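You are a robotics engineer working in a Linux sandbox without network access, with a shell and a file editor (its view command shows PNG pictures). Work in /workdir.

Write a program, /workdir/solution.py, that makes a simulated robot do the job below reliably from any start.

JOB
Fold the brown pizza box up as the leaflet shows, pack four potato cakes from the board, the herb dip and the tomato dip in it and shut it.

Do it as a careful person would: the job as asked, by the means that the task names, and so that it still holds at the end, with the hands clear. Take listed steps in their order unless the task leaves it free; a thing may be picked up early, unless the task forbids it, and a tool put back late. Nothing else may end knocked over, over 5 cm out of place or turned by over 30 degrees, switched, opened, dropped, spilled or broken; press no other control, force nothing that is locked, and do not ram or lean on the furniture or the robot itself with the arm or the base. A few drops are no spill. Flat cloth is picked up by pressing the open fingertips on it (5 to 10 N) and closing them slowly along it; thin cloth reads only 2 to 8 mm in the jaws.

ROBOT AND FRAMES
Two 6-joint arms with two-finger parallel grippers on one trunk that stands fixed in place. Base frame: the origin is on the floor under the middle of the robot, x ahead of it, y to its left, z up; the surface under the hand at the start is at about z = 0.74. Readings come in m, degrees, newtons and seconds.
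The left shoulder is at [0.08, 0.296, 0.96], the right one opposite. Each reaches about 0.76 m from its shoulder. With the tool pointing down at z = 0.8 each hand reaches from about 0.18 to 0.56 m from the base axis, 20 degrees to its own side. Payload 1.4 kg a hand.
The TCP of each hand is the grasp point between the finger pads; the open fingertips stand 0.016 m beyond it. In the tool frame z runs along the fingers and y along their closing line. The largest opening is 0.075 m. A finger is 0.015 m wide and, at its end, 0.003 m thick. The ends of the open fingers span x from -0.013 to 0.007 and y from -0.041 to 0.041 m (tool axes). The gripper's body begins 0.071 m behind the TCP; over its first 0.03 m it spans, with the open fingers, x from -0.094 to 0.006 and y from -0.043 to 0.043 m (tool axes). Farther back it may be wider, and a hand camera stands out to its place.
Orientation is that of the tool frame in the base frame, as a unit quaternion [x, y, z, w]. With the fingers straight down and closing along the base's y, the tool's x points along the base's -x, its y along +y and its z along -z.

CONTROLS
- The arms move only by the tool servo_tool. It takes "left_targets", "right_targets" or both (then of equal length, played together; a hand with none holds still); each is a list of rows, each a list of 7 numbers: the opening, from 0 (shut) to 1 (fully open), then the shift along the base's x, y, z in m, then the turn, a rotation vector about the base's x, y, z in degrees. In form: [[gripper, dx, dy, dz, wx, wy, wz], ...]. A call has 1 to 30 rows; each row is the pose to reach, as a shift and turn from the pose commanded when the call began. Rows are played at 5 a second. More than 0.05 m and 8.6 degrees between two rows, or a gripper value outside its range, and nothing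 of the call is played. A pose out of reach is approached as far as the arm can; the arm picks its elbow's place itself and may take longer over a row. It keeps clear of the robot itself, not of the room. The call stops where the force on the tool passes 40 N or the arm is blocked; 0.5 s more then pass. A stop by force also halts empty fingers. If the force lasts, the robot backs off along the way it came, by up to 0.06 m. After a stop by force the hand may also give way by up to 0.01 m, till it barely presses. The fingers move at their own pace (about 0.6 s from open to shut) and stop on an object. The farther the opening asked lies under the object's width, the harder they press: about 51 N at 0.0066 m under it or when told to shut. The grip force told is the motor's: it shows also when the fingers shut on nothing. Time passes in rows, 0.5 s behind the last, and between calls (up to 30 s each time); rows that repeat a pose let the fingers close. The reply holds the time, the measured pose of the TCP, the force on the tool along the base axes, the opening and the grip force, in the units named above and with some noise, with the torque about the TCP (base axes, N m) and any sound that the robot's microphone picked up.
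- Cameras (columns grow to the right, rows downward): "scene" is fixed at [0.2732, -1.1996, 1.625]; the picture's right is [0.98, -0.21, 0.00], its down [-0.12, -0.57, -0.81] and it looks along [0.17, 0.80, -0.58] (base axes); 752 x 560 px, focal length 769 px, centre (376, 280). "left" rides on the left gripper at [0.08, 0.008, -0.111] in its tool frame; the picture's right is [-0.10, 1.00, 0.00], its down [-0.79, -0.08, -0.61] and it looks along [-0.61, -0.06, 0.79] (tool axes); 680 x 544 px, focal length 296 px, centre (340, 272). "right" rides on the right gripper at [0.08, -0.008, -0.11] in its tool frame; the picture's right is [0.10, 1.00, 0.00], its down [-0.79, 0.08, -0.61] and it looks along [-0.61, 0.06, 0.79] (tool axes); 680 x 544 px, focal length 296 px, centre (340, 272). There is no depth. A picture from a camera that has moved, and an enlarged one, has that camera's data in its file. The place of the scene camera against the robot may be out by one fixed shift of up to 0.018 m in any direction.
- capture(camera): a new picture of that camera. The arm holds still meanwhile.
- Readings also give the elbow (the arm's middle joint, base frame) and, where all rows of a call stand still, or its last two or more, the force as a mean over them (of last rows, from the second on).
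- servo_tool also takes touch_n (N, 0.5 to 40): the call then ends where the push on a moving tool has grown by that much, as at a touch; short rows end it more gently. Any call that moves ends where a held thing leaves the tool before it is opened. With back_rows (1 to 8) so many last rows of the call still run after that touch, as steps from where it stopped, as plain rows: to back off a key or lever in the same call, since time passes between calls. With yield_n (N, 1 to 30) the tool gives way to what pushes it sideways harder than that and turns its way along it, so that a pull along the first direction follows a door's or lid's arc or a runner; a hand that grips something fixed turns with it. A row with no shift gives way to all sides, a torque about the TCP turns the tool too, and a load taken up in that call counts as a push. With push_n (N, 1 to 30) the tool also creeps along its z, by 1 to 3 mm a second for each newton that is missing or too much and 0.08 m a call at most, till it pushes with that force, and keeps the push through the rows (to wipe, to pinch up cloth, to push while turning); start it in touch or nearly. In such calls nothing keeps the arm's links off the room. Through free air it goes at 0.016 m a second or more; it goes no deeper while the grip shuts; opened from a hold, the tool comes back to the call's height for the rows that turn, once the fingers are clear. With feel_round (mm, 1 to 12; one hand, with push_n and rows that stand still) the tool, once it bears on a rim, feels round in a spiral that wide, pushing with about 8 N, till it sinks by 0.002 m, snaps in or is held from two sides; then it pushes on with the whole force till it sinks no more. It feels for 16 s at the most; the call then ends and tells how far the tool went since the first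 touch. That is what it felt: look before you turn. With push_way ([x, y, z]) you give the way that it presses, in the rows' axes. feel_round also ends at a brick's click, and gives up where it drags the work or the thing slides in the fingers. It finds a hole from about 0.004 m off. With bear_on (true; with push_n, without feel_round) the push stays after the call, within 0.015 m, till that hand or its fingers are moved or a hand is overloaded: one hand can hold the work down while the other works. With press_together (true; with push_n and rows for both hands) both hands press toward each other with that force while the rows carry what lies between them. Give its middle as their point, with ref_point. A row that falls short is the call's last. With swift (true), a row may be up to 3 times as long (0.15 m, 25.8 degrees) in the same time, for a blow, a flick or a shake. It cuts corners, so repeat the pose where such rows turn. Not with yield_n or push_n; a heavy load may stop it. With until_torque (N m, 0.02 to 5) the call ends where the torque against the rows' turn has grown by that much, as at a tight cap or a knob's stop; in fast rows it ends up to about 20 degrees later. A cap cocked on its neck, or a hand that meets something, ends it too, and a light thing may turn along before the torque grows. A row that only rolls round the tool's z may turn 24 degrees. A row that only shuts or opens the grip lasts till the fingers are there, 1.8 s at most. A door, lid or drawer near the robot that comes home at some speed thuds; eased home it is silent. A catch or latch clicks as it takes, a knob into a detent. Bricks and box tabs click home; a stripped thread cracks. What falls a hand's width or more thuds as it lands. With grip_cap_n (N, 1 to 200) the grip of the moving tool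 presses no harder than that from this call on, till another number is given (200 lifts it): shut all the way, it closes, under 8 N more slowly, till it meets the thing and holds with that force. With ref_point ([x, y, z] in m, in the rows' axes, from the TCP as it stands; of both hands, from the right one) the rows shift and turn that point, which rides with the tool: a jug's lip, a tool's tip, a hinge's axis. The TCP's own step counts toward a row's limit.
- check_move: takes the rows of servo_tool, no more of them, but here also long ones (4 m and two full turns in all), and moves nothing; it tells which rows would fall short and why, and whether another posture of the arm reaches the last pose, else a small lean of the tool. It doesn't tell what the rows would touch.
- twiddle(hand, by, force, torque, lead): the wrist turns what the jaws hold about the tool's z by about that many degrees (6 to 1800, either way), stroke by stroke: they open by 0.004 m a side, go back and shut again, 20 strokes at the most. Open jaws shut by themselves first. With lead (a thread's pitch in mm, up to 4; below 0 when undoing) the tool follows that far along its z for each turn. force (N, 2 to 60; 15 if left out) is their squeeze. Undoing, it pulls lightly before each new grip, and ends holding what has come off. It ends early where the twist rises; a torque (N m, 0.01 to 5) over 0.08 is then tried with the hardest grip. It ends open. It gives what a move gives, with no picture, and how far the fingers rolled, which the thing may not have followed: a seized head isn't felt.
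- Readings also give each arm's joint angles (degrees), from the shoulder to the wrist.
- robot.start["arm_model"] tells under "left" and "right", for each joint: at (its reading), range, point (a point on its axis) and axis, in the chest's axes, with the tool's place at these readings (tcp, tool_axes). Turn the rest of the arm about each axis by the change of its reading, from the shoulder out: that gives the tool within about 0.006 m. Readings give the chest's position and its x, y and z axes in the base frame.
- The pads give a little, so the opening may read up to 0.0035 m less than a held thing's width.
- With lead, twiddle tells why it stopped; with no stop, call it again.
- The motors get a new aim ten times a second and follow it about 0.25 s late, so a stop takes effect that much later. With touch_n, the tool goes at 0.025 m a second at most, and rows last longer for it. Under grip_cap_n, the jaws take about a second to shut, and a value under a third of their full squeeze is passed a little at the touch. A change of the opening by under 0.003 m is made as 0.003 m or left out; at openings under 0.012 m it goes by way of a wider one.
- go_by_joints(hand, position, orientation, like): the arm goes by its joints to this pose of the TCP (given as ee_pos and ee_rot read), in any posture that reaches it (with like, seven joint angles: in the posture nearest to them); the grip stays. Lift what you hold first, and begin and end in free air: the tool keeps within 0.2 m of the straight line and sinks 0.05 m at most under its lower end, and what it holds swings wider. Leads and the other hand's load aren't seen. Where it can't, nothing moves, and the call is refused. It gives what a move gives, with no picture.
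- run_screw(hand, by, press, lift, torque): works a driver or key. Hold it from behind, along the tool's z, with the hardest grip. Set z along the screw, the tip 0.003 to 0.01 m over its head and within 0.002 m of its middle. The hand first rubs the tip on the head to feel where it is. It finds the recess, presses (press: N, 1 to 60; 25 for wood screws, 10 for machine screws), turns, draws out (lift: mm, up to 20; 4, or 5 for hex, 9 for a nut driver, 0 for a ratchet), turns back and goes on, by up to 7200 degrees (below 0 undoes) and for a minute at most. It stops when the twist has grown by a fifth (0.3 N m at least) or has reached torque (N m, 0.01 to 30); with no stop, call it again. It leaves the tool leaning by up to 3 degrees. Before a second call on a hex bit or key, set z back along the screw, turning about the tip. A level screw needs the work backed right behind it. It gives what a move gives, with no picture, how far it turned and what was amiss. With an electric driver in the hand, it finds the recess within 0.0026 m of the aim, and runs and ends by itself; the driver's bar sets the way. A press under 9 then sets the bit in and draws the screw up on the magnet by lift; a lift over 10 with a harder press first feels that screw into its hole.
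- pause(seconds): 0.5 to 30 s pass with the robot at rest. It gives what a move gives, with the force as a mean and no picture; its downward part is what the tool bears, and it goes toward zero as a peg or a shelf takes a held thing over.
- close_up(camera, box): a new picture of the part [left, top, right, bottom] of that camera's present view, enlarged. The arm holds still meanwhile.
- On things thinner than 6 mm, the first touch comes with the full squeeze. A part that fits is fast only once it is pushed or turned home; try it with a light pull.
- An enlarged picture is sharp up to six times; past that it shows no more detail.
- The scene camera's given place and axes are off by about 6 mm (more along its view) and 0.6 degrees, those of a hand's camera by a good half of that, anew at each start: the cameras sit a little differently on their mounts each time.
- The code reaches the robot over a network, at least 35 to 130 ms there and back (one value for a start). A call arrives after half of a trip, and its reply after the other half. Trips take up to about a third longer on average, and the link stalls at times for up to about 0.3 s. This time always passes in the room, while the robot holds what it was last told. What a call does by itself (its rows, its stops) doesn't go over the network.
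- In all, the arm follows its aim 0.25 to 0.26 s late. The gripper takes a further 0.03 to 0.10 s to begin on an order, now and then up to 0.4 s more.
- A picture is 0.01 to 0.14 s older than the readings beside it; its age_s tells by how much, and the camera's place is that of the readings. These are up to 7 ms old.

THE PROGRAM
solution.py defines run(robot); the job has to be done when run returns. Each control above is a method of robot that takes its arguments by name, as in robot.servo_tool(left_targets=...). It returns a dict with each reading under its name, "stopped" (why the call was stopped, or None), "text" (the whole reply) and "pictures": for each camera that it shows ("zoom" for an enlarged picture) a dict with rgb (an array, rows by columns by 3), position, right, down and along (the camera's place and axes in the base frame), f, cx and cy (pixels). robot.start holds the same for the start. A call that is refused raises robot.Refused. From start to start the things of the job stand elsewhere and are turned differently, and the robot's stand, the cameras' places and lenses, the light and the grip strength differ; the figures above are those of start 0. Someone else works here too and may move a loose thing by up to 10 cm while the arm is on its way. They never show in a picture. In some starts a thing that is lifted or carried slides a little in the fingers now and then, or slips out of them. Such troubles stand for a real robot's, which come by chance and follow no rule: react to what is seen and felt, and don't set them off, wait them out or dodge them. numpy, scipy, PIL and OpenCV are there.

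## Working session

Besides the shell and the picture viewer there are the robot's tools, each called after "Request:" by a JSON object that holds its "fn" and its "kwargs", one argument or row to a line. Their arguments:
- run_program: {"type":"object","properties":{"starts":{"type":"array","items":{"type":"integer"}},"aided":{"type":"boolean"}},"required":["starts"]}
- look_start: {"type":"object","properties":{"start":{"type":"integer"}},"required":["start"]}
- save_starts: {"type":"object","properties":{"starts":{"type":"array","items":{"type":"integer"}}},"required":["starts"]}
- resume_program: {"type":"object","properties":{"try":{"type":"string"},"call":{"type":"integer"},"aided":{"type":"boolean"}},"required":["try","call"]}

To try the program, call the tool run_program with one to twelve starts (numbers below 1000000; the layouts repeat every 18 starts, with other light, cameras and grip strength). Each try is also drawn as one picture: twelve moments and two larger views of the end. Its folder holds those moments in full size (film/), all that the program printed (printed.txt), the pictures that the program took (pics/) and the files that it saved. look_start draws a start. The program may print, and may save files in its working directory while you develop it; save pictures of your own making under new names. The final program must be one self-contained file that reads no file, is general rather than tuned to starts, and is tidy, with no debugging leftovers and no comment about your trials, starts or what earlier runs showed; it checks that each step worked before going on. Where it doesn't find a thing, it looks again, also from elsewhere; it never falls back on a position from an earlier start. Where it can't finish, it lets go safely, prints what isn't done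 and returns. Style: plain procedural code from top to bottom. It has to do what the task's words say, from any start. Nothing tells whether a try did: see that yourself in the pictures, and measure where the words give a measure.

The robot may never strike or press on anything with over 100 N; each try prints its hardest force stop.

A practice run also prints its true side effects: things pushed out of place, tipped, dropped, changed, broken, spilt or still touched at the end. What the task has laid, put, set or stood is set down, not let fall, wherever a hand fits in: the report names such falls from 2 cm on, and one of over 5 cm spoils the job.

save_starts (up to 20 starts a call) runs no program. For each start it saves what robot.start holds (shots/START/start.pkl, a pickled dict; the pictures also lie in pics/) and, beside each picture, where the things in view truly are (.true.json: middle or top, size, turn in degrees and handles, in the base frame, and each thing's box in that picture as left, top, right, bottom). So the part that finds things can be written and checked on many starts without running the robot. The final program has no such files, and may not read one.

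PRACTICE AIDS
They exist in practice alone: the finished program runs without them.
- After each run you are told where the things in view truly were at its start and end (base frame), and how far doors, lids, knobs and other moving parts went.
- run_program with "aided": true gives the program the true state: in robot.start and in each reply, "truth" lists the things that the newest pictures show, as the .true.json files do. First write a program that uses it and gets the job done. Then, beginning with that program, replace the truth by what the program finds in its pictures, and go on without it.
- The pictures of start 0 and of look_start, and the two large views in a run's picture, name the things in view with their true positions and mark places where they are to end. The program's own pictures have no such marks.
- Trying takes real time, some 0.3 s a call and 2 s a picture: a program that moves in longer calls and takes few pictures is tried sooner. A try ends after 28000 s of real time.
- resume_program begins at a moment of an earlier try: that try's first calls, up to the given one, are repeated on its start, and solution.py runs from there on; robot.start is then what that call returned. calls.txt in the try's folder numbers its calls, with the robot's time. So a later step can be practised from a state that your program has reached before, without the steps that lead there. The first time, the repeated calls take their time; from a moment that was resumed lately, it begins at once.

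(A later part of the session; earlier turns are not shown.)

```bash
cd /workdir && cat fold.py
```

```text
# ---------------------------------------------------------------- moving the box about

def reach_over(h, point, R, opening, ref=None, height=.085):
    a = W.arm[h]
    if np.linalg.norm(a.p - point) > .1 or a.R[:, 1] @ R[:, 1] < .8:
        rise(h, min(.1, point[2] + height - TABLE))
        travel(h, point + UP * height, R, opening / .075, ref)


def make_way():
    """Take the right hand aside, by whichever way is free, if it is close to the left one."""
    a = W.arm['right']
    for shift in ((.03, -.13, .01), (.04, -.04, .04), (0, -.13, .06), (-.03, -.13, .01), (0, 0, .08), (0, -.13, 0)):
        if np.linalg.norm(a.p - W.arm['left'].p) < .19:
            with suppress(Hitch):
                rise('right', .08)
                move('right', way(a.p + a.R @ tip() + shift))


def let_go():
    """Open and lift the hands; the left opens wide while the front wall is loose, since that springs after the fingers."""
    for h in HANDS[::-1] * 3:
        with suppress(Hitch):
            if W.arm[h].p[2] < TABLE + .11:
                trim(h, 0)
                move(h, way(g=min(1, width(h) / .075 + (.3 if W.latched or h == 'right' else 1)), push=0 * UP, n=4))
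                rise(h, .12)
        make_way()


def try_to(step, *args):
    """Carry out a step; after a hitch, free the hands so that it can be tried anew."""
    try:
        step(*args)
        return True
    except Hitch as hitch:
        print('HITCH', step.__name__, str(hitch)[:150])  #DEV
        let_go()
        return False


def radius(h, point):
    return np.linalg.norm((point - W.arm[h].foot)[:2])


def drag(start, end, press=8):
    """Press the shut fingertips on the card and draw it along."""
    h = min(HANDS, key=lambda h: max(radius(h, start), radius(h, end)) + .08 * (h == 'left'))
    park(HANDS[h == 'left'])
    R = upright(h, max(start, end, key=lambda p: radius(h, p)))
    reach_over(h, start, R, 0)
    move(h, way(start + UP * .015, R, 0), way(n=1), way(start + UP * .003, n=2), way(push=-press * UP, n=3))
    landed = fingertip(h)
    move(h, way(end + UP * .003, push=-press * UP + .4 * press * unit(end - start), step=.012), way(n=2))
    end = end + (end - start - fingertip(h) + landed) * [1, 1, 0]
    move(h, way(end + UP * .003, n=2), way(n=2), way(push=0 * UP, n=3), way(end + UP * .08))
    if h == 'left':
        park(h)


def swing(goal):
    """Turn the flat blank by drawing the end that is farther off to its place; the other end stays about where it is."""
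    def path(spot):
        return on_box(*spot), goal.c + goal.B @ [*spot, 0]

    front, lid = (abs(np.subtract(*path((0, y)))[0]) for y in (-.15, .35))
    spots = [(.075, -.13), (0, -.13), (-.075, -.13)] if front > lid else [(.115, .3), (.06, .372), (0, .372), (-.06, .372), (-.115, .3)]
    drag(*next((p for p in map(path, spots) if min(p[0][0], p[1][0]) > max(W.edge + .02, .28)), path(spots[-1])))


def carry(goal):
    """Take the box by its near side and slide it to the goal."""
    h, grip = 'right', np.array([.0965 + .03 / np.tan(np.radians(W.box.angle['near side'])), .02, .03])
    start, end = on_box(*grip), goal.c + goal.B @ grip
    R = max((easier(h, start, hand_turn(W.box.B[:, 0], 1, slant, 0)) for slant in (0, 25, -25)), key=lambda R: min(2, room(h, start, R)))
    reach_over(h, start, R, .05, height=.06)
    move(h, way(start + UP * .04, R, .6), way(start), way(n=1), way(g=0, n=6), grip_cap_n=35)
    move(h, way(start + UP * .004), way(end + UP * .004, goal.B @ W.box.B.T @ R, step=.015, turn=4), way(end, n=2))
    move(h, way(g=.5, n=3), way(end + UP * .05))


def place_box(x, y, along=0, slack=.015):
    park('left')
    for attempt in range(9):
        askew = wrap(181 - W.box.yaw)
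        goal, square = new_box(x, y, W.box.yaw + np.clip(askew, -50, 50)), abs(askew) < 4
        if square and np.linalg.norm(goal.c - W.box.c) < slack + .002 * attempt:
            return
        if W.box.angle['near side'] > 70:
            try_to(carry, goal)
        elif square:
            try_to(drag, on_box(0, .06), on_box(0, .06) + goal.c - W.box.c)
        else:
            try_to(swing, goal)
        W.box = new_box(*goal.c[:2], goal.yaw, W.box.angle) if square or W.box.angle['near side'] > 70 else W.box
        observe(along, far=not square)
    raise Failed('the box cannot be brought to its working place')


# ---------------------------------------------------------------- creasing flaps

# Where along its crease a flap is worked, its length, and the hand's tilt for lifting it and for folding it over.
FLAPS = {'inner wall': (0, .0502, 48, 0), 'near side': (.04, .0511, 42, 33), 'far side': (.04, .0511, 55, 38),
         'near wing': (.25, .04, 42, 33), 'far wing': (.25, .04, 48, 38), 'flap': (0, .041, 48, 38)}


def hand_turn(out, roll, slant, tilt):
    """The hand astride a crease: closing across it, slanted along it, tilted about it with the fingers pointing out."""
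    return rot(np.cross(out, UP), tilt) @ tool(-UP, roll * out) @ rot([0, 1, 0], -slant)


def best_roll(h, point, out, tilts):
    return max((1, -1), key=lambda roll: min(room(h, point, hand_turn(out, roll, 0, tilt)) for tilt in tilts))


def stance(name):
    """How the right hand stands to a flap, tilting no farther than the arm allows."""
    _, pivot, out, _ = PANELS[name]
    along, length, tilt, steep = FLAPS[name]
    crease, out = on_box(pivot[0], pivot[1] + along), W.box.B @ [*out, 0]
    roll = best_roll('right', crease, out, (0, 25))
    if name == 'flap':
        crease = crease + hand_turn(out, roll, 0, 0)[:, 0] * .04
    most = lambda wish, inside: next((t for t in range(wish, 20, -2) if room('right', crease - out * inside, hand_turn(out, roll, 0, t)) > 4), 20)
    radial = unit((crease - W.arm['right'].foot) * [1, 1, 0]) @ out
    return Bag(crease=crease, out=out, roll=roll, length=length, angle=max(0, W.box.angle[name]), tilt=most(tilt, .012), steep=most(steep, .06),
               radial=radial, inward=-out * (1 - .3 * max(radial, 0)))


def lift_stroke(s, tilt, dip, inside=.012, press=20):
    """One fingertip holds the card down inside the crease; the other catches the flap's edge, and the hand rocks back."""
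    h, height = 'right', s.length * np.sin(np.radians(s.angle))

    def pose(tilt, w=None, **k):
        b = np.radians(max(tilt, 0))
        t = b + np.arcsin(min(1, (height + inside * np.sin(b)) / s.length))
        w = w or inside * np.cos(b) + s.length * np.cos(t - b)
        return way(s.crease + s.out * (shift - inside) + UP * .003, hand_turn(s.out, s.roll, 0, tilt), ref=tip(w / .075, -s.roll), **k)

    shift = .002 * s.radial
    opening = min(.075, inside + s.length * np.cos(np.radians(s.angle)) + .012)
    start = pose(-dip, opening)
    reach_over(h, start.at, start.R, opening, start.ref)
    move(h, way(start.at + UP * .01, start.R, opening / .075, ref=start.ref), way(n=3), pose(-dip, opening, n=2), way(push=-press * UP, n=5), way(n=1),
         pose(-dip, g=0, push=-press * UP + 3 * s.inward, lever=s.out * opening / 2, n=3), way(n=3), grip_cap_n=12)
    rp(f'close{tilt}', h)  #DEV
    move(h, *[pose(b, push=-np.interp(b, (24, 42), (press, 13)) * UP + np.interp(b, (24, 42), (3, 1)) * s.inward) for b in np.arange(0, tilt + 1, 3)], way(n=1))
    rp('rot', h)  #DEV
    p, R = true_pose(h)
    shift = (p + R @ tip(width(h) / .075, -s.roll) - s.crease) @ s.out + inside - .002
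    end = pose(-dip, opening)
    move(h, pose(tilt, opening, g=opening / .075, push=-4 * UP, n=4), way(end.at + UP * .012, push=0 * UP, ref=end.ref, n=2), way(end.at + UP * .02, end.R, ref=end.ref))


def straddle(s, inside, angle):
    """Tilt and opening of a hand whose inner fingertip stands inside the crease while its outer finger holds the flap at this angle."""
    t = np.radians(angle)
    if angle < 90 + s.steep:
        b = np.radians(np.interp(angle, (55, 80 + s.steep), (3, s.steep)))
        return np.degrees(b), min(.075, (inside + s.length * np.cos(t)) * np.cos(b) + (s.length * np.sin(t) - .003) * np.sin(b) + .0015 * np.sin(t - b))
    b = np.radians(s.steep)
    r = np.interp(angle, (90 + s.steep, 170), (inside * np.sin(b) + .003 * np.cos(b), min(s.length - .009, inside - .01)))
    across, up = inside + r * np.cos(t) + .0015 * np.sin(t), r * np.sin(t) - .0015 * np.cos(t) - .003
    return np.degrees(np.arctan2(up, across)), np.hypot(across, up)


def fold_over(s, inside, goal):
    """With one fingertip pressed on the card inside the crease, draw the raised flap over to the goal and let it spring back."""
    def pose(tilt, w, lift=0, drawn=0, **k):
        point = s.crease + s.out * (shift - inside - drawn) + UP * (.003 + .003 * np.sin(np.radians(tilt)) + lift)
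        return way(point, hand_turn(s.out, s.roll, 0, tilt), w / .075, ref=tip(w / .075, -s.roll), **k)

    h, shift, press = 'right', .005 * s.radial, 15 + 3 * max(s.radial, 0)
    start = pose(3, .075, .06)
    reach_over(h, start.at, start.R, .075, start.ref, .03)
    move(h, start, way(n=4), grip_cap_n=30)
    for attempt in range(3):
        move(h, pose(3, .075, .008), way(n=2), pose(3, .075, n=2), pose(3, .075, push=-press * UP, n=4), way(n=1))
        p, R = true_pose(h)
        landed = (s.crease - p - R @ tip(1, -s.roll)) @ s.out
        if abs(landed - inside) < .003 or attempt == 2:
            break
        move(h, pose(3, .075, push=0 * UP, n=3), pose(3, .075, .01))
        shift += landed - inside
    drawn = lambda a: np.interp(a, (90, 150), (0, .006 * (s.radial < .5)))
    bent = lambda a: pose(*straddle(s, landed, a), drawn=drawn(a), push=-press * UP + np.interp(a, (s.angle, 110, 145, 170), (1.5, 4, 4, 2)) * s.inward, turn=6.5)
    easing = [pose(*straddle(s, landed, a), drawn=drawn(goal), push=-np.interp(a, (90, goal), (8, press)) * UP, turn=6.5) for a in np.linspace(goal, 90, 7)[1:]]
    rp('pressed', h)  #DEV
    move(h, *map(bent, np.arange(85, min(s.angle, 84), -5)[::-1]))
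    rp('half', h)  #DEV
    move(h, *map(bent, np.linspace(85, goal, 11)[1:]), way(n=14), *easing)
    rp('eased', h)  #DEV
    move(h, pose(5, .075, drawn=drawn(goal), push=-5 * UP, n=2), pose(3, .075, .005, drawn(goal), push=0 * UP, n=2), pose(3, .075, .07, drawn(goal)))


def turn_over(s, goal=147):
    """Pinch the raised flap from above, turn it far over about its crease, hold it there and bring it back to square."""
    def pose(angle, shift=0, **k):
        a = np.radians(angle)
        return way(s.crease + UP * HALF + .014 * (s.out * np.cos(a) + UP * np.sin(a)) + shift, hand_turn(s.out, s.roll, 0, angle - 90), **k)

    h, leaning = 'right', s.length * np.cos(np.radians(s.angle))
    start = pose(90, s.out * leaning / 2)
    reach_over(h, start.at, start.R, leaning + .03, height=.06)
    move(h, way(start.at + UP * .05, start.R, (leaning + .03) / .075), start, way(n=2), way(g=.15, n=3), pose(90, g=0, n=3), way(push=-2 * UP, n=2), grip_cap_n=40)
    rp('pinched', h)  #DEV
    move(h, *[pose(a, push=-5 * UP) for a in np.linspace(90, goal, 13)], way(n=12))
    rp('over', h)  #DEV
    move(h, way(n=30))
    rp('held', h)  #DEV
    move(h, *[pose(a, push=0 * UP) for a in np.linspace(goal, 90, 13)], way(g=.4, n=3), way(pose(90).at + UP * .06))
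    W.box.angle.update({'far front ear': -13, 'far back ear': -13})  # the floor has splayed them


def x_for(name, overhang=0):
    """Where the box's middle has to be for this crease to be in easy reach, and to overhang the table by no more than so much."""
    return max(.385, W.edge + .055) if 'far' in name else max(.405, W.edge + .097 - overhang)


def raise_flap(name, y, goal, least):
    """Work a flap, with the box at this y, till it stays at the goal angle by itself."""
    is_side, along, folds, smooth = 'side' in name, {'inner wall': -.19, 'flap': .37}.get(name, .25 * ('wing' in name)), 0, True
    dips = [2.5, 4, 3.2, 5, 1.5]
    for attempt in range(16):
        if W.box.angle[name] >= goal or folds >= 3 and W.box.angle[name] >= least:
            return
        lifting = W.box.angle[name] < (40 if is_side else 55)
        place_box(x_for(name, 0 if lifting and name != 'flap' else .035), y, along, .015 if smooth else .006)
        s = stance(name)
        if lifting:
            smooth = try_to(lift_stroke, s, 15 if name == 'flap' and s.angle > 35 else s.tilt, dips[0])
            W.box.angle[name] += 15
        else:
            inside = min(.057 if is_side else .052, .066 - s.length * np.cos(np.radians(s.angle)))
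            smooth = try_to(turn_over, s) if name == 'far side' else try_to(fold_over, s, inside, (158 if is_side else 168) if inside > .037 else 137)
            W.box.angle[name], folds = goal, folds + 1
        observe(along, [name])
        if W.box.angle[name] < min(s.angle, 15) + 5:
            dips = dips[1:] + dips[:1]
    if W.box.angle[name] < least:
        raise Failed(f'the {name} does not stay up')


def bend_ear(name, goal=166):
    """Pinch the ear from above, swing it far in about its crease and bring it back to square."""
    h, side, end = 'right', (1 if 'near' in name else -1), (1 if 'back' in name else -1)
    B, begin, hinge = W.box.B, np.clip(W.box.angle[name], -20, 90), on_box(side * .0965, end * .0985, .036)
    leaning = B[:, 0] * side * .043 * np.cos(np.radians(W.box.angle[PANELS[name][0]]))

    def pose(turn, roll, shift=0, **k):
        Q = rot(UP * side * end, turn)
        return way(hinge + Q @ B @ [0, end * .043, 0] + shift, rot(UP * side * end, max(turn, 5)) @ tool(-UP, roll * B[:, 0]), turn=8, **k)

    roll = max((1, -1), key=lambda r: min(room(h, pose(a, r).at, pose(a, r).R) for a in (begin, goal / 2, goal)))
    start = pose(begin, roll, leaning)
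    reach_over(h, start.at, start.R, .045, start.ref, .05)
    move(h, way(start.at + UP * .04, start.R, .6), start, way(n=2), way(g=.1, n=2), pose(begin, roll, g=0, n=3), way(n=2), grip_cap_n=35)
    lever = lambda a: on_box(side * .0965, 0) - pose(a, roll).at
    move(h, *[pose(a, roll, push=-3.5 * UP, lever=lever(a)) for a in [*np.arange(goal, begin, -7.5)[::-1], *[goal] * 6]])
    rp('bent', h)  #DEV
    move(h, *[pose(a, roll, push=0 * UP) for a in np.linspace(goal, 90, 11)[1:]], way(g=.3, n=3), way(pose(90, roll).at + UP * .05))


def fold_ear(name, y):
    side = PANELS[name][0]
    for attempt in range(5):
        if W.box.angle[name] > 70:
            return
        if W.box.angle[side] < 77 and all(W.box.angle[ear] < 30 for ear in NAMES if PANELS[ear][0] == side):
            raise_flap(side, y, 80.5, 74)
        place_box(x_for(name), y)
        try_to(bend_ear, name)
        W.box.angle[name] = 86
        observe(.11 if 'back' in name else -.11, [name])
    raise Failed(f'the {name} does not stay in')
```

```bash
cd /workdir && cat lid.py pack.py main.py
```

```text
# ---------------------------------------------------------------- the lid

def pull_lid():
    """Pinch the lid's near wing and draw the lid up, far enough for its end to stay off the table."""
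    def pose(wall, lid, **k):
        a, t = np.radians([wall, wall + lid])
        point = on_box(.092, .1015 + .0535 * np.cos(a) + .075 * np.cos(t) - .02 * np.sin(t), HALF + .0535 * np.sin(a) + .075 * np.sin(t) + .02 * np.cos(t))
        return way(point, rot(across, (wall + lid) * .65 - 15) @ R, **k)

    h, across = 'right', W.box.B[:, 0]
    R = easier(h, on_box(.092, .23, .02), tool(-UP, across))
    start = pose(W.box.angle['back wall'], W.box.angle['lid'])
    reach_over(h, start.at, start.R, .04, height=.08)
    move(h, way(start.at + UP * .04, start.R, .5), start, way(n=1), way(g=0, n=6), grip_cap_n=30)
    rp('pinch', h)  #DEV
    move(h, *[pose(a, min(a * .5, 8 + a * .22), push=rot(across, a) @ UP * np.interp(a, (0, 17, 60), (0, 2, 3.5))) for a in np.linspace(W.box.angle['back wall'], 42, 10)], way(n=3))
    rp('pulled', h)  #DEV
    move(h, *[pose(a, a * .2, push=0 * UP) for a in np.linspace(42, 21, 4)], way(g=.5, n=3), way(pose(21, 0).at + UP * .12))
    W.box.angle['back wall'] = 10


def behind_lid(y, z, tilt, ahead=0, down=0):
    """The right hand's shut fingertips at this place of the box's middle plane, pointing to its front and pushing ahead and down."""
    back, point = W.box.B[:, 1], on_box(0, y, z)
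    turns = [rot(back, 25) @ hand_turn(-back, 1, 0, t) for t in range(tilt, 8, -2)]
    return way(point, next((R for R in turns if room('right', point, R) > 2), turns[-1]), 0, -ahead * back - down * UP, step=.012)


def sweep(*path):
    move('right', *[behind_lid(*stage) for stage in path], way(n=1))
    rp('sweep', 'right')  #DEV


def get_behind_lid():
    """Bring the right hand round the lid's end and push the lid up till the back wall is nearly upright."""
    a = np.radians(W.box.angle['back wall'])
    end, z = .1015 + .2455 * np.cos(a), np.clip(.2455 * np.sin(a) - .05, .024, .08)
    start = behind_lid(min(.42, end + .11), .19, 20)
    travel('right', start.at, start.R, 0)
    if W.box.angle['back wall'] < 65:
        sweep((end + .08, z + .03, 35), (end + .04, z, 50), (end - .02, z, 55), (max(.18, end - .07), .09, 55, 1))
    sweep((.17, .09, 55, 2))


def lift_lid():
    """While the left hand holds the box down, the right creases the back wall upright."""
    hold_down('left', on_box(0, 0), 10)
    if W.box.angle['back wall'] < 12:
        pull_lid()
        rise('right', .16)
    get_behind_lid()
    sweep((.12, .09, 55, 3), *[(.1, .09, 55, 3)] * 8)
    sweep((.2, .1, 55), (.36, .1, 40), (.42, .16, 20))
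    move('left', way(push=0 * UP, n=3), way(on_box(0, -.03, .11)))


def raise_lid(x, y):
    for attempt in range(3):
        place_box(x, y, .1, .008)
        try_to(lift_lid)
        observe(0, ['lid'], 'left')
        if W.box.angle['back wall'] > 20:
            return park('right')
    raise Failed('the back wall does not stay up')


def fork(y, z, tilt, w, ahead=0, up=0):
    """The left hand astride the front wall, its inner fingertip at this place of the box's middle plane."""
    slant = np.clip((radius('left', on_box(0, -.08)) - .44) / .004, 0, 25)
    return front_pose((-.1015 - y, z - HALF), tilt, w, (-ahead, up), 0, slant)


def close_lid():
    """The right hand brings the lid down; the left steadies the front wall, then leads the flap in behind it like a shoehorn."""
    half_shut = W.box.angle['lid'] > 25
    start = fork(-.15, .11, 30, .04) if half_shut else fork(-.078, .11, 0, .04)
    reach_over('left', start.at, start.R, .04, start.ref, .01)
    move('left', start, way(n=2))
    if half_shut:
        move('left', fork(-.103, .075, 45, .04))
    else:
        move('left', fork(-.078, .034, 0, .04), way(n=1), way(g=0, n=5), grip_cap_n=35)
        rp('pinch', 'left')  #DEV
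        if not .006 < width('left') < .02:
            raise Hitch('the front wall is not between the fingers')
    get_behind_lid()
    sweep((.15, .1, 55, 2), (.1, .11, 55, 2), (.068, .105, 50, 2, 1))
    move('left', *[fork(-.083, .037, 0, .03), fork(-.083, .044, 30, .035)] * (not half_shut), fork(-.083, .047, 55, .04), way(n=1))
    rp('fork', 'left')  #DEV
    sweep((.035, .105, 40, 1, 1), (0, .102, 30, 0, 1))
    move('left', fork(-.085, .045, 42, .035, 1), way(n=1), fork(-.087, .043, 30, .035, 1), way(n=1), fork(-.0885, .042, 20, .035, 1), way(n=1))
    rp('steep', 'left')  #DEV
    sweep((-.02, .1, 30, 0, 4), (-.02, .085, 30, 0, 7), (-.02, .075, 30, 0, 10))
    move('left', fork(-.103, .075, 20, .035, -1, 2), fork(-.15, .11, 30, .035))
    sweep(*[(-.02, .056, 25, 0, 10)] * 6)
    sweep((-.02, .056, 25), (-.02, .08, 25), (.05, .14, 35), (.2, .15, 35))


def shut_lid():
    for attempt in range(4):
        try_to(close_lid)
        observe(-.16, ['lid'], 'left')
        if W.box.angle['back wall'] + W.box.angle['lid'] > 174:
            return
    raise Failed('the lid does not stay shut')


# ---------------------------------------------------------------- packing

BOARD, FLOOR = TABLE + .008, TABLE + .003
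ORDERED = {'cake': 4, 'herb dip': 1, 'tomato dip': 1}
# The jaws are never asked to shut farther than this, which bounds the squeeze.
GRIP = {'cake': .0395, 'herb dip': .0425, 'tomato dip': .0425}
# Places in the box, filled from the back to the front.
SLOTS = [(x, y) for y in (.056, .002, -.052) for x in (-.032, .04)]


def packing_place():
    """Where the box is clear of the board and of the table's edge, with all of its floor in the left hand's reach."""
    for x in np.arange(.39, .325, -.01):
        aside = [(f.at[1], max(0, abs(f.at[0] - x) - .1)) for f in W.food]
        y = min([-.085] + [food - .103 - np.sqrt(.068 ** 2 - gap ** 2) for food, gap in aside if gap < .068])
        if radius('left', np.array([x + .032, y - .056, 0])) < .585 or x < W.edge + .06:
            break
    return x, y


def in_box(point):
    return W.box.B.T @ (point - W.box.c)


def is_inside(point):
    return abs(in_box(point)[:2]).max() < .095


def food_in(view, least_steep=.6):
    return [f for floor in (BOARD, FLOOR) for f in find_food(view, floor, least_steep) if is_inside(f.at) == (floor == FLOOR)]


def slot_of(item):
    return next((slot for slot in SLOTS if np.linalg.norm(in_box(item.at)[:2] - slot) < .016), None)


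def take_stock():
    """Look for the food in the box and round it, from more places as long as some is missing."""
    found, put_in = [], [Bag(kind=f.kind, at=f.at, worth=0) for f in W.food if is_inside(f.at)]
    stations = [(on_box(0, -.09), -90), (on_box(.1, -.02), 0), ((.3, .16), 0), ((.46, .26), -90), ((.42, .3), 0), ((.45, .03), 0), ((.25, .3), -90), ((.3, .05), 45), ((.45, .15), 45)]
    for k, (over, facing) in enumerate(stations):
        found += food_in(look_down('left', np.r_[over[:2], TABLE], rot(UP, facing)[:, 0]))
        W.food = [f for kind, count in ORDERED.items() for f in [f for f in merge_food(found + put_in) if f.kind == kind][:count]]
        if k and sum(f.worth > 0 for f in W.food) == len(SLOTS):
            break
    print('stock', k, *[f'{f.kind[0]}{sq((in_box(f.at)[:2] * 1000).round().astype(int))}:{f.worth*100:.0f}' for f in W.food]);save()  #DEV
    if len(W.food) < len(SLOTS):
        raise Failed('some of the food is not found')


def slant_for(point):
    """How far the left hand has to lean outward to reach the point with its elbow still well bent; a stretched arm is unsteady."""
    return np.clip((radius('left', point) - .464 + .14 * (point[2] - TABLE)) / .0042, 12, 46)


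def over(point, height, bearing, slant, **more):
    """The left hand above the point, pointing towards the bearing with its camera side down."""
    point = point + UP * height
    return way(point, posture(bearing, max(slant, slant_for(point)), bearing), **more)


def holds(item):
    return W.arm['left'].g == GRIP[item.kind] / .075 and GRIP[item.kind] + .0003 < width('left') < .056


def way_in(item):
    """The bearing from which the open fingers get round the item clear of its neighbours, and how clear that is."""
    def gap(bearing):
        goal, across = over(item.at, .007, bearing, 0), rot(UP, bearing)[:, 1] * .039
        if room('left', goal.at, goal.R) < 1:
            return -1
        return min(.039, *(np.linalg.norm((f.at - item.at - side * across)[:2]) for f in W.food if f is not item for side in (-1, 1))) - .025

    straight = heading(item.at - W.arm['left'].foot)
    return max(((straight + d, gap(straight + d)) for d in (0, 15, -15, 30, -30, 45, -45, 60, -60)), key=lambda option: option[1])


def pick(item, bearing, slant):
    """Look at the item from above and from close by, and take it gently."""
    opening = .064 if is_inside(item.at) else .075
    for height in (.1, .04):
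        goal = over(item.at, height, bearing, slant, g=opening / .075)
        if height > .05:
            travel('left', goal.at, goal.R, goal.g)
        else:
            move('left', goal, way(n=2))
        view = develop(take_view('left'))
        seen_here = [f for f in food_in(view, .42) if f.kind == item.kind and np.linalg.norm((f.at - item.at)[:2]) < (.04 if height > .05 else .012)]
        food_seen(view, item, seen_here)  #DEV
        if not seen_here:
            raise Hitch(f'the {item.kind} is not where it was')
        item.at = seen_here[0].at
    if not is_inside(item.at) and cv2.pointPolygonTest(W.board, item.at[:2].tolist(), True) < -.035:
        item.at[2] = FLOOR
    move('left', over(item.at, .04, bearing, slant), over(item.at, .007, bearing, slant, step=.012), way(n=2), way(g=GRIP[item.kind] / .075, n=9), grip_cap_n=3.5)
    print(f"g{item.kind[0]}{width('left')*1000:.1f}/{W.reply['left_finger_force']}")  #DEV
    if not holds(item):
        raise Hitch(f'the {item.kind} is not in the fingers')


def set_down(point, bearing, slant):
    """Lower the held item a little short of the point, slide it there and let it go."""
    short = point - rot(UP, bearing)[:, 0] * .008
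    move('left', over(short, .08, bearing, slant), over(short, .013, bearing, slant, step=.012), way(n=1), holding=True)
    rp('short', 'left')  #DEV
    move('left', over(point, .008, bearing, slant, n=3), way(n=2), holding=True)
    rp('down', 'left')  #DEV
    move('left', way(g=(width('left') + .011) / .075, n=4), over(point, .1, bearing, slant, step=.018), way(g=1, n=3))


def transfer(item, slot):
    target, place_bearing = on_box(*slot, FLOOR - TABLE), heading(W.box.B[:, 1]) + 18
    pick_bearing = place_bearing if is_inside(item.at) else way_in(item)[0]
    pick_slant = max(slant_for(item.at), slant_for(target))
    place_slant = max(slant_for(target), pick_slant - 8)
    pick(item, pick_bearing, pick_slant)
    try:
        move('left', over(item.at, .08, pick_bearing, pick_slant, step=.018), over(target, .08, place_bearing, place_slant), way(n=2), holding=True)
        found = fit_box([develop(take_view('left'))], W.box, (), .12, 21)
        seen(found, ())  #DEV
        if found.sure and np.linalg.norm(found.box.c - W.box.c) > .012:
            raise Hitch('the box has been moved')
        set_down(target, place_bearing, place_slant)
    except Hitch:
        if holds(item):
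            rise('left', .085)
            set_down(item.at, pick_bearing, pick_slant)
        raise
    item.at = target
    view = develop(take_view('left'))
    placed = [f for f in food_in(view) if f.kind == item.kind and slot_of(f) == slot]
    food_seen(view, item, placed)  #DEV
    if not placed:
        raise Hitch(f'the {item.kind} is not in its place')
    item.at = placed[0].at


def pack():
    (x, y), fresh = W.packing_place, False
    for attempt in range(16):
        if not fresh:
            observe(0, ['lid'], 'left')
            if np.linalg.norm(W.box.c[:2] - (x, y)) > .02 or abs(wrap(W.box.yaw - 181)) > 6:
                place_box(x, y, .1, .008)
                park('right')
            take_stock()
        loose = [f for f in W.food if slot_of(f) is None]
        if not loose and not fresh:
            return
        if loose:
            slot = next(s for s in SLOTS if s not in map(slot_of, W.food))
            item = min(loose, key=lambda f: -1 if is_inside(f.at) else radius('left', f.at) - 30 * way_in(f)[1])
        fresh = bool(loose) and try_to(transfer, item, slot)
    raise Failed('the food cannot be packed')


# ---------------------------------------------------------------- the job

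def clear_of_food(y, distance):
    """This y for the box's middle, or one that keeps it so far from all the food."""
    return min([y] + [f.at[1] - distance for f in W.food])


def fold_sides():
    """Stand the sides up. The inner wall is given a slight lift first, for the fingers to get under it later."""
    y = clear_of_food(-.28, .305)
    raise_flap('inner wall', y, 22, 18)
    for name in ('near side', 'far side'):
        raise_flap(name, y, 80.5, 74)


def fold_ears():
    for name in ('far front ear', 'far back ear', 'near front ear', 'near back ear'):
        fold_ear(name, clear_of_food(-.28, .305))


def fold_front():
    x = max(.39, W.edge + .06)
    raise_front(x, clear_of_food(-.28, .305))
    latch_front(x, clear_of_food(-.2, .22))


def fold_lid():
    """Turn the wings and the flap in while the table still backs the lid, then raise the back wall."""
    y = clear_of_food(-.09, .178)
    for name, goal, least in (('near wing', 89, 85), ('far wing', 89, 85), ('flap', 48, 40)):
        raise_flap(name, y, goal, least)
    mark('wings')  #DEV
    raise_lid(*W.packing_place)


def look_round():
    survey()
    gauge();print('edge',round(W.edge,3))  #DEV
    take_stock()
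    W.board = cv2.convexHull(np.float32([f.at[:2] for f in W.food]))
    W.packing_place = packing_place()


STEPS = [('finding the box and the food', look_round), ('folding the sides up', fold_sides), ('folding the ears in', fold_ears),
         ('folding the front wall', fold_front), ('folding the lid', fold_lid), ('packing', pack), ('shutting the box', shut_lid)]


def run(robot):
    set_up(robot)
    done = 0
    done = begin(robot)  #DEV
    try:
        for name, step in STEPS[done:]:
            for attempt in range(3):
                if try_to(step):
                    break
                if done:
                    observe(-.1, (), 'left')
            else:
                raise Failed('the arms are hindered')
            done += 1
            W.done = done;mark(name)  #DEV
        print('The box is folded, packed and shut.')
    except (Failed, robot.Refused) as reason:
        say('FAILED', reason)  #DEV
        print(f'Not done: {", ".join(name for name, step in STEPS[done:])} ({reason}).')
    let_go()
    for h in HANDS:
        try_to(park, h)
```

```bash
cd /workdir && cat dev.py e0.py e9.py e12.py mke12.sh lg2.sh lg.sh
```

```text
np.set_printoptions(precision=3,suppress=True,linewidth=200)
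import pickle,os,builtins
def print(*a): builtins.print(*a,file=open('log.txt','a'))
def say(*a): builtins.print(*a);print(*a)
TR={};HIDE=[];LOUD=[0];GAUGE=[np.eye(3),np.zeros(3)];NV=[0]
def trace():
    r=W.reply;note(r)
    extra=[l for l in r['text'].split('\n') if not any(k in l.split(':')[0] for k in('clock','_ee_','_force','mean force','_torque','_width','_joint angles','_elbow','joints allow','chest','stops so far'))]
    if extra: print(f"{r['clock']:.0f} EXTRA",[e[:160] for e in extra])
def note(r):
    for t in r.get('truth') or []: TR[t['name'].replace('brown pizza box ','')]=t
    W.last_truth=r.get('truth') or []
def sq(a): return ','.join(map(str,a))
def short(n): return ''.join(w[0] for w in n.split())
TN=lambda n:{'flap':'lid flap'}.get(n,n.replace('near','right').replace('far','left'))
def tbox():
    b=TR.get('brown pizza box')
    if not b: return W.box.c,W.box.B
    return GAUGE[0]@[*b['centre'][:2],.74]+GAUGE[1],GAUGE[0]@rot(UP,b['yaw'])
def gauge():
    GAUGE[:]=np.eye(3),np.zeros(3);c,B=tbox();Q=W.box.B@B.T;GAUGE[:]=Q,W.box.c-Q@c
def angles():
    b=TR.get('brown pizza box')
    if not b: return ''
    return (f"TILT{b['tilt']:.0f} " if b['tilt']>1 else '')+' '.join(f"{short(t['name'][16:])}={t['now']:.0f}" for t in sorted(W.last_truth,key=lambda t:t['name']) if abs(t.get('now',0))>2.5 and not any(k in t['name'] for k in HIDE))
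def seen(f,worked):
    c,B=tbox();NV[0]=W.robot.n;save()
    print(f"{W.reply['clock']:.0f} see{NV[0]} @{sq((f.box.c[:2]*1000).round().astype(int))},{f.box.yaw:.0f} d{sq(((f.box.c-c)[:2]*1000).round().astype(int))},{heading(B.T@f.box.B[:,0]):.1f} {len(f.hits)}/{len(f.tried)}",*[f"{short(n)}={f.box.angle[n]:.0f}" for n in worked],'|',angles())
    ims=[]
    pickle.dump(([dict(camera=v.camera,rgb=cv2.imencode('.png',v.rgb)[1],free=np.packbits(v.free>.5),p=v.p,R=v.R,f=v.f,centre=v.centre) for v in f.views],f.box,W.gain,c,B,W.last_truth),open(f'vw{NV[0]}.pkl','wb'))
    for v,e in zip(f.views,f.edges):
        im=v.rgb.copy()
        for P in panel_corners(f.box):
            if ((P-v.p)@v.R[:,2]).min()>.02: cv2.polylines(im,[np.round((project(v,(P[::2]+P[1::2])/2)-.5)*16).astype(np.int32)],True,(0,0,255),1,cv2.LINE_AA,4)
        for u in e.pixel: cv2.circle(im,tuple(np.round((u-.5)*16).astype(int)),20,(255,0,0),-1,cv2.LINE_AA,4)
        ims.append(im)
    cv2.imwrite(f'see{NV[0]}.jpg',np.hstack(ims)[...,::-1])
def zoom(P,size):
    if not hasattr(W,'scene0'): W.scene0=W.robot.capture(camera='scene')['pictures']['scene']
    p=W.scene0;d=np.asarray(P)-p['position'];z=d@p['along'];u,v=p['cx']+p['f']*(d@p['right'])/z,p['cy']+p['f']*(d@p['down'])/z
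    w=size/2*p['f']/z;hh=w*560/752;u=np.clip(u,w,752-w);v=np.clip(v,hh,560-hh)
    note(W.robot.close_up(camera='scene',box=[int(u-w),int(v-hh),int(u+w),int(v+hh)]))
def rp(t,h,level=1):
    if level>LOUD[0]: return
    g=width(h)/.075;p,R=true_pose(h);c,B=tbox();f=lambda v:sq((B.T@(p+R@v-c)*1000).round(0).astype(int))
    print(f"{W.reply['clock']:.0f}   {t} {h[0]}",f(tip(g,-1)),f(tip(g,1)),'z',sq((B.T@R[:,2]*100).round(0).astype(int)),f"w{width(h)*1000:.0f} g{W.reply[h+'_finger_force']:.0f}",'F',sq((B.T@force(h)).round(0).astype(int)),'b',sq((B.T@(c-W.box.c)*1000)[:2].round().astype(int)),angles())
class Spy:
    def __init__(s,r): s.r=r;s.n=0;s.start=r.start;s.Refused=r.Refused
    def __getattr__(s,k):
        def f(**a):
            s.n+=1;r=getattr(s.r,k)(**a)
            if k=='capture': note(r)
            if k!='servo_tool' and 'heard' in r['text']: print('HEARD in',k,s.n,r['text'][r['text'].index('heard'):][:40])
            return r
        return f
def save():
    d={k:v for k,v in vars(W).items() if k not in('robot','scene0')};d['reply']={k:v for k,v in W.reply.items() if k not in('pictures','arm_model')}
    pickle.dump((d,GAUGE,TR,NV,W.robot.n),open(f'st{W.robot.n}.pkl','wb'))
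def mark(name):
    save();print('MARK',name,W.robot.n,round(W.reply['clock']));builtins.print(name.split()[-1],W.robot.n,end='; ')
def restore(robot,blob):
    import base64,zlib
    d,g,tr,nv,n=pickle.loads(zlib.decompress(base64.b64decode(blob)));vars(W).update(d);GAUGE[:]=g;TR.update(tr);NV[:]=nv
    for a in W.arm.values(): a.lost=getattr(a,'lost',True)
    W.latched=d.get('latched',W.box.angle['front wall']>82);W.clicks=0;W.robot=robot;robot.n=n;W.reply=d.get('reply',robot.start)
def food_seen(view,item,near):
    c,B=tbox();T=[t for t in W.last_truth if 'cake' in t['name'] or 'dip' in t['name']]
    P=[GAUGE[0]@[*t['centre'][:2],.74]+GAUGE[1] for t in T]
    f=near[0] if near else item
    e=sq(((f.at-min(P,key=lambda p:np.linalg.norm(p-f.at)))[:2]*1000).round().astype(int)) if P else ''
    if LOUD[0] or not near: print('  food',W.robot.n,item.kind,'box',sq((in_box(f.at)[:2]*1000).round().astype(int)),'err',e,'worth %.2f'%f.worth if near else 'NONE')
    im=view.rgb.copy();im[view.free<.5]//=2
    for g in food_in(view,.4): cv2.circle(im,tuple(project(view,g.at+UP*.02).round().astype(int)),4,(0,0,255),-1)
    cv2.imwrite(f'food{W.robot.n}.jpg',im[...,::-1])
    pickle.dump((dict(camera=view.camera,rgb=cv2.imencode('.png',view.rgb)[1],free=np.packbits(view.free>.5),p=view.p,R=view.R,f=view.f,centre=view.centre),W.box,W.gain),open(f'fv{W.robot.n}.pkl','wb'))
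def begin(robot):
    if 'BLOB' in globals(): restore(robot,BLOB)
    else: note(robot.start)
    return getattr(W,'done',0)
_set_up=set_up
def set_up(robot):
    if 'BLOB' not in globals(): _set_up(robot)
import inspect
STR={}
def stretched(plans):
    for h,v in plans.items():
        e=min(r.q[2] for r in v)
        if e<42:
            n=[f.function for f in inspect.stack(0)[2:8] if f.function not in('go','move','travel','reach_over','sweep','play')][0]+h[0]
            if e<STR.get(n,99)-3: STR[n]=e;print('  elbow',n,round(e))
HIDE+=['ear','wall top','inner']
_pk=pack
def pack():
    HIDE.extend(['wall','side','wing','flap'])
    try: _pk()
    finally: del HIDE[-4:]
STEPS[5]=('packing',pack)
def loud(f):
    def g(*a):
        LOUD[0]=1
        try: f(*a)
        finally: LOUD[0]=0
    g.__name__=f.__name__
    return g
press_rim=loud(press_rim)
HIDE+=['ear','side']
LOUD[0]=1
def run(robot):
    begin(robot)
    try_to(roll_front)
HIDE+=['ear','side']
LOUD[0]=1
def run(robot):
    begin(robot)
    W.box=new_box(0.3873281075791227,-0.19889662901322652,181.28887697995077,W.box.angle)
    try_to(press_rim,-.07)
    rp('end','left')
#!/bin/bash
python - "$@" <<'P'
import pickle,sys
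r,n=sys.argv[1:3]
b=pickle.load(open(f'runs/{r}/vw{n}.pkl','rb'))[1]
open('e12.py','w').write(f'''HIDE+=['ear','side']
LOUD[0]=1
def run(robot):
    begin(robot)
    W.box=new_box({float(b.c[0])},{float(b.c[1])},{float(b.yaw)},W.box.angle)
    try_to(press_rim,-.07)
    rp('end','left')
''')
P
./mk.sh e12.py runs/$1/st$2.pkl
#!/bin/bash
# lg2.sh run_start : very compact: angle progress + events
python3 - "$@" <<'P'
import sys,re,glob
for d in sorted(glob.glob(f'runs/{sys.argv[1]}*/log.txt')):
    print('==',d.split('/')[1]);out=[]
    for l in open(d):
        l=l.strip()
        m=re.match(r'(\d+) see(\d+) @(\S+) d(\S+) (\d+)/(\d+)(.*)\|(.*)',l)
        if m:
            e=[abs(float(x)) for x in m[4].split(',')];tr=dict(x.split('=') for x in m[8].split() if '=' in x)
            s=''
            for x in m[7].split():
                k,v=x.split('=');t=tr.get({'ns':'rs','fs':'ls','nw':'rlw','f':'lf'}.get(k,'llw' if k=='fw' and 'rlw' in tr and 'fw' not in tr else k))
                s+=x+(f'({t})' if t and abs(int(t)-int(v))>5 else '')+' '
            if max(e[:2])>4 or e[2]>1.5 or int(m[5])<.72*int(m[6]): s+=f'[{m[2]}:{m[4]} {m[5]}/{m[6]}]'
            out.append(s.strip() or '.')
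        elif l.startswith('MARK'): out.append('|'+l.split()[-2]+'\n')
        elif 'EXTRA' in l: out.append('' if 'stopped in row' in l else '{'+l[l.index('[')+2:][:40]+'}')
        elif l.startswith(('cal','FAILED','Not done','The box')): pass
        else: out.append('<'+re.sub(r'stopped in | \(hand on.*|; the comm.*|the force on the tool passed its limit at|the arm was |would fall short.*\(| hand','',l)[:95]+'>')
    print(' '.join(out))
P
#!/bin/bash
# lg.sh run [from] [to]: compact log
sed -E 's/ see/ s/; s/ [lr][bf]e=[0-9-]*//g; s/ wt=[0-9]*//; s/stopped in row/row/; s/ \(hand on something.*//; s/ \(the readings.*//; s/; the commanded.*//; s/the force on the tool passed its limit at//; s/ [lr]s=(88|89|90)//g; s/ iw=(9[5-9]|10.)//; s/ fw=(89|90)//' runs/$1*/log.txt | grep -v "EXTRA \['row" | cut -c1-${W:-120} | sed -n "${2:-1},${3:-300}p"
```

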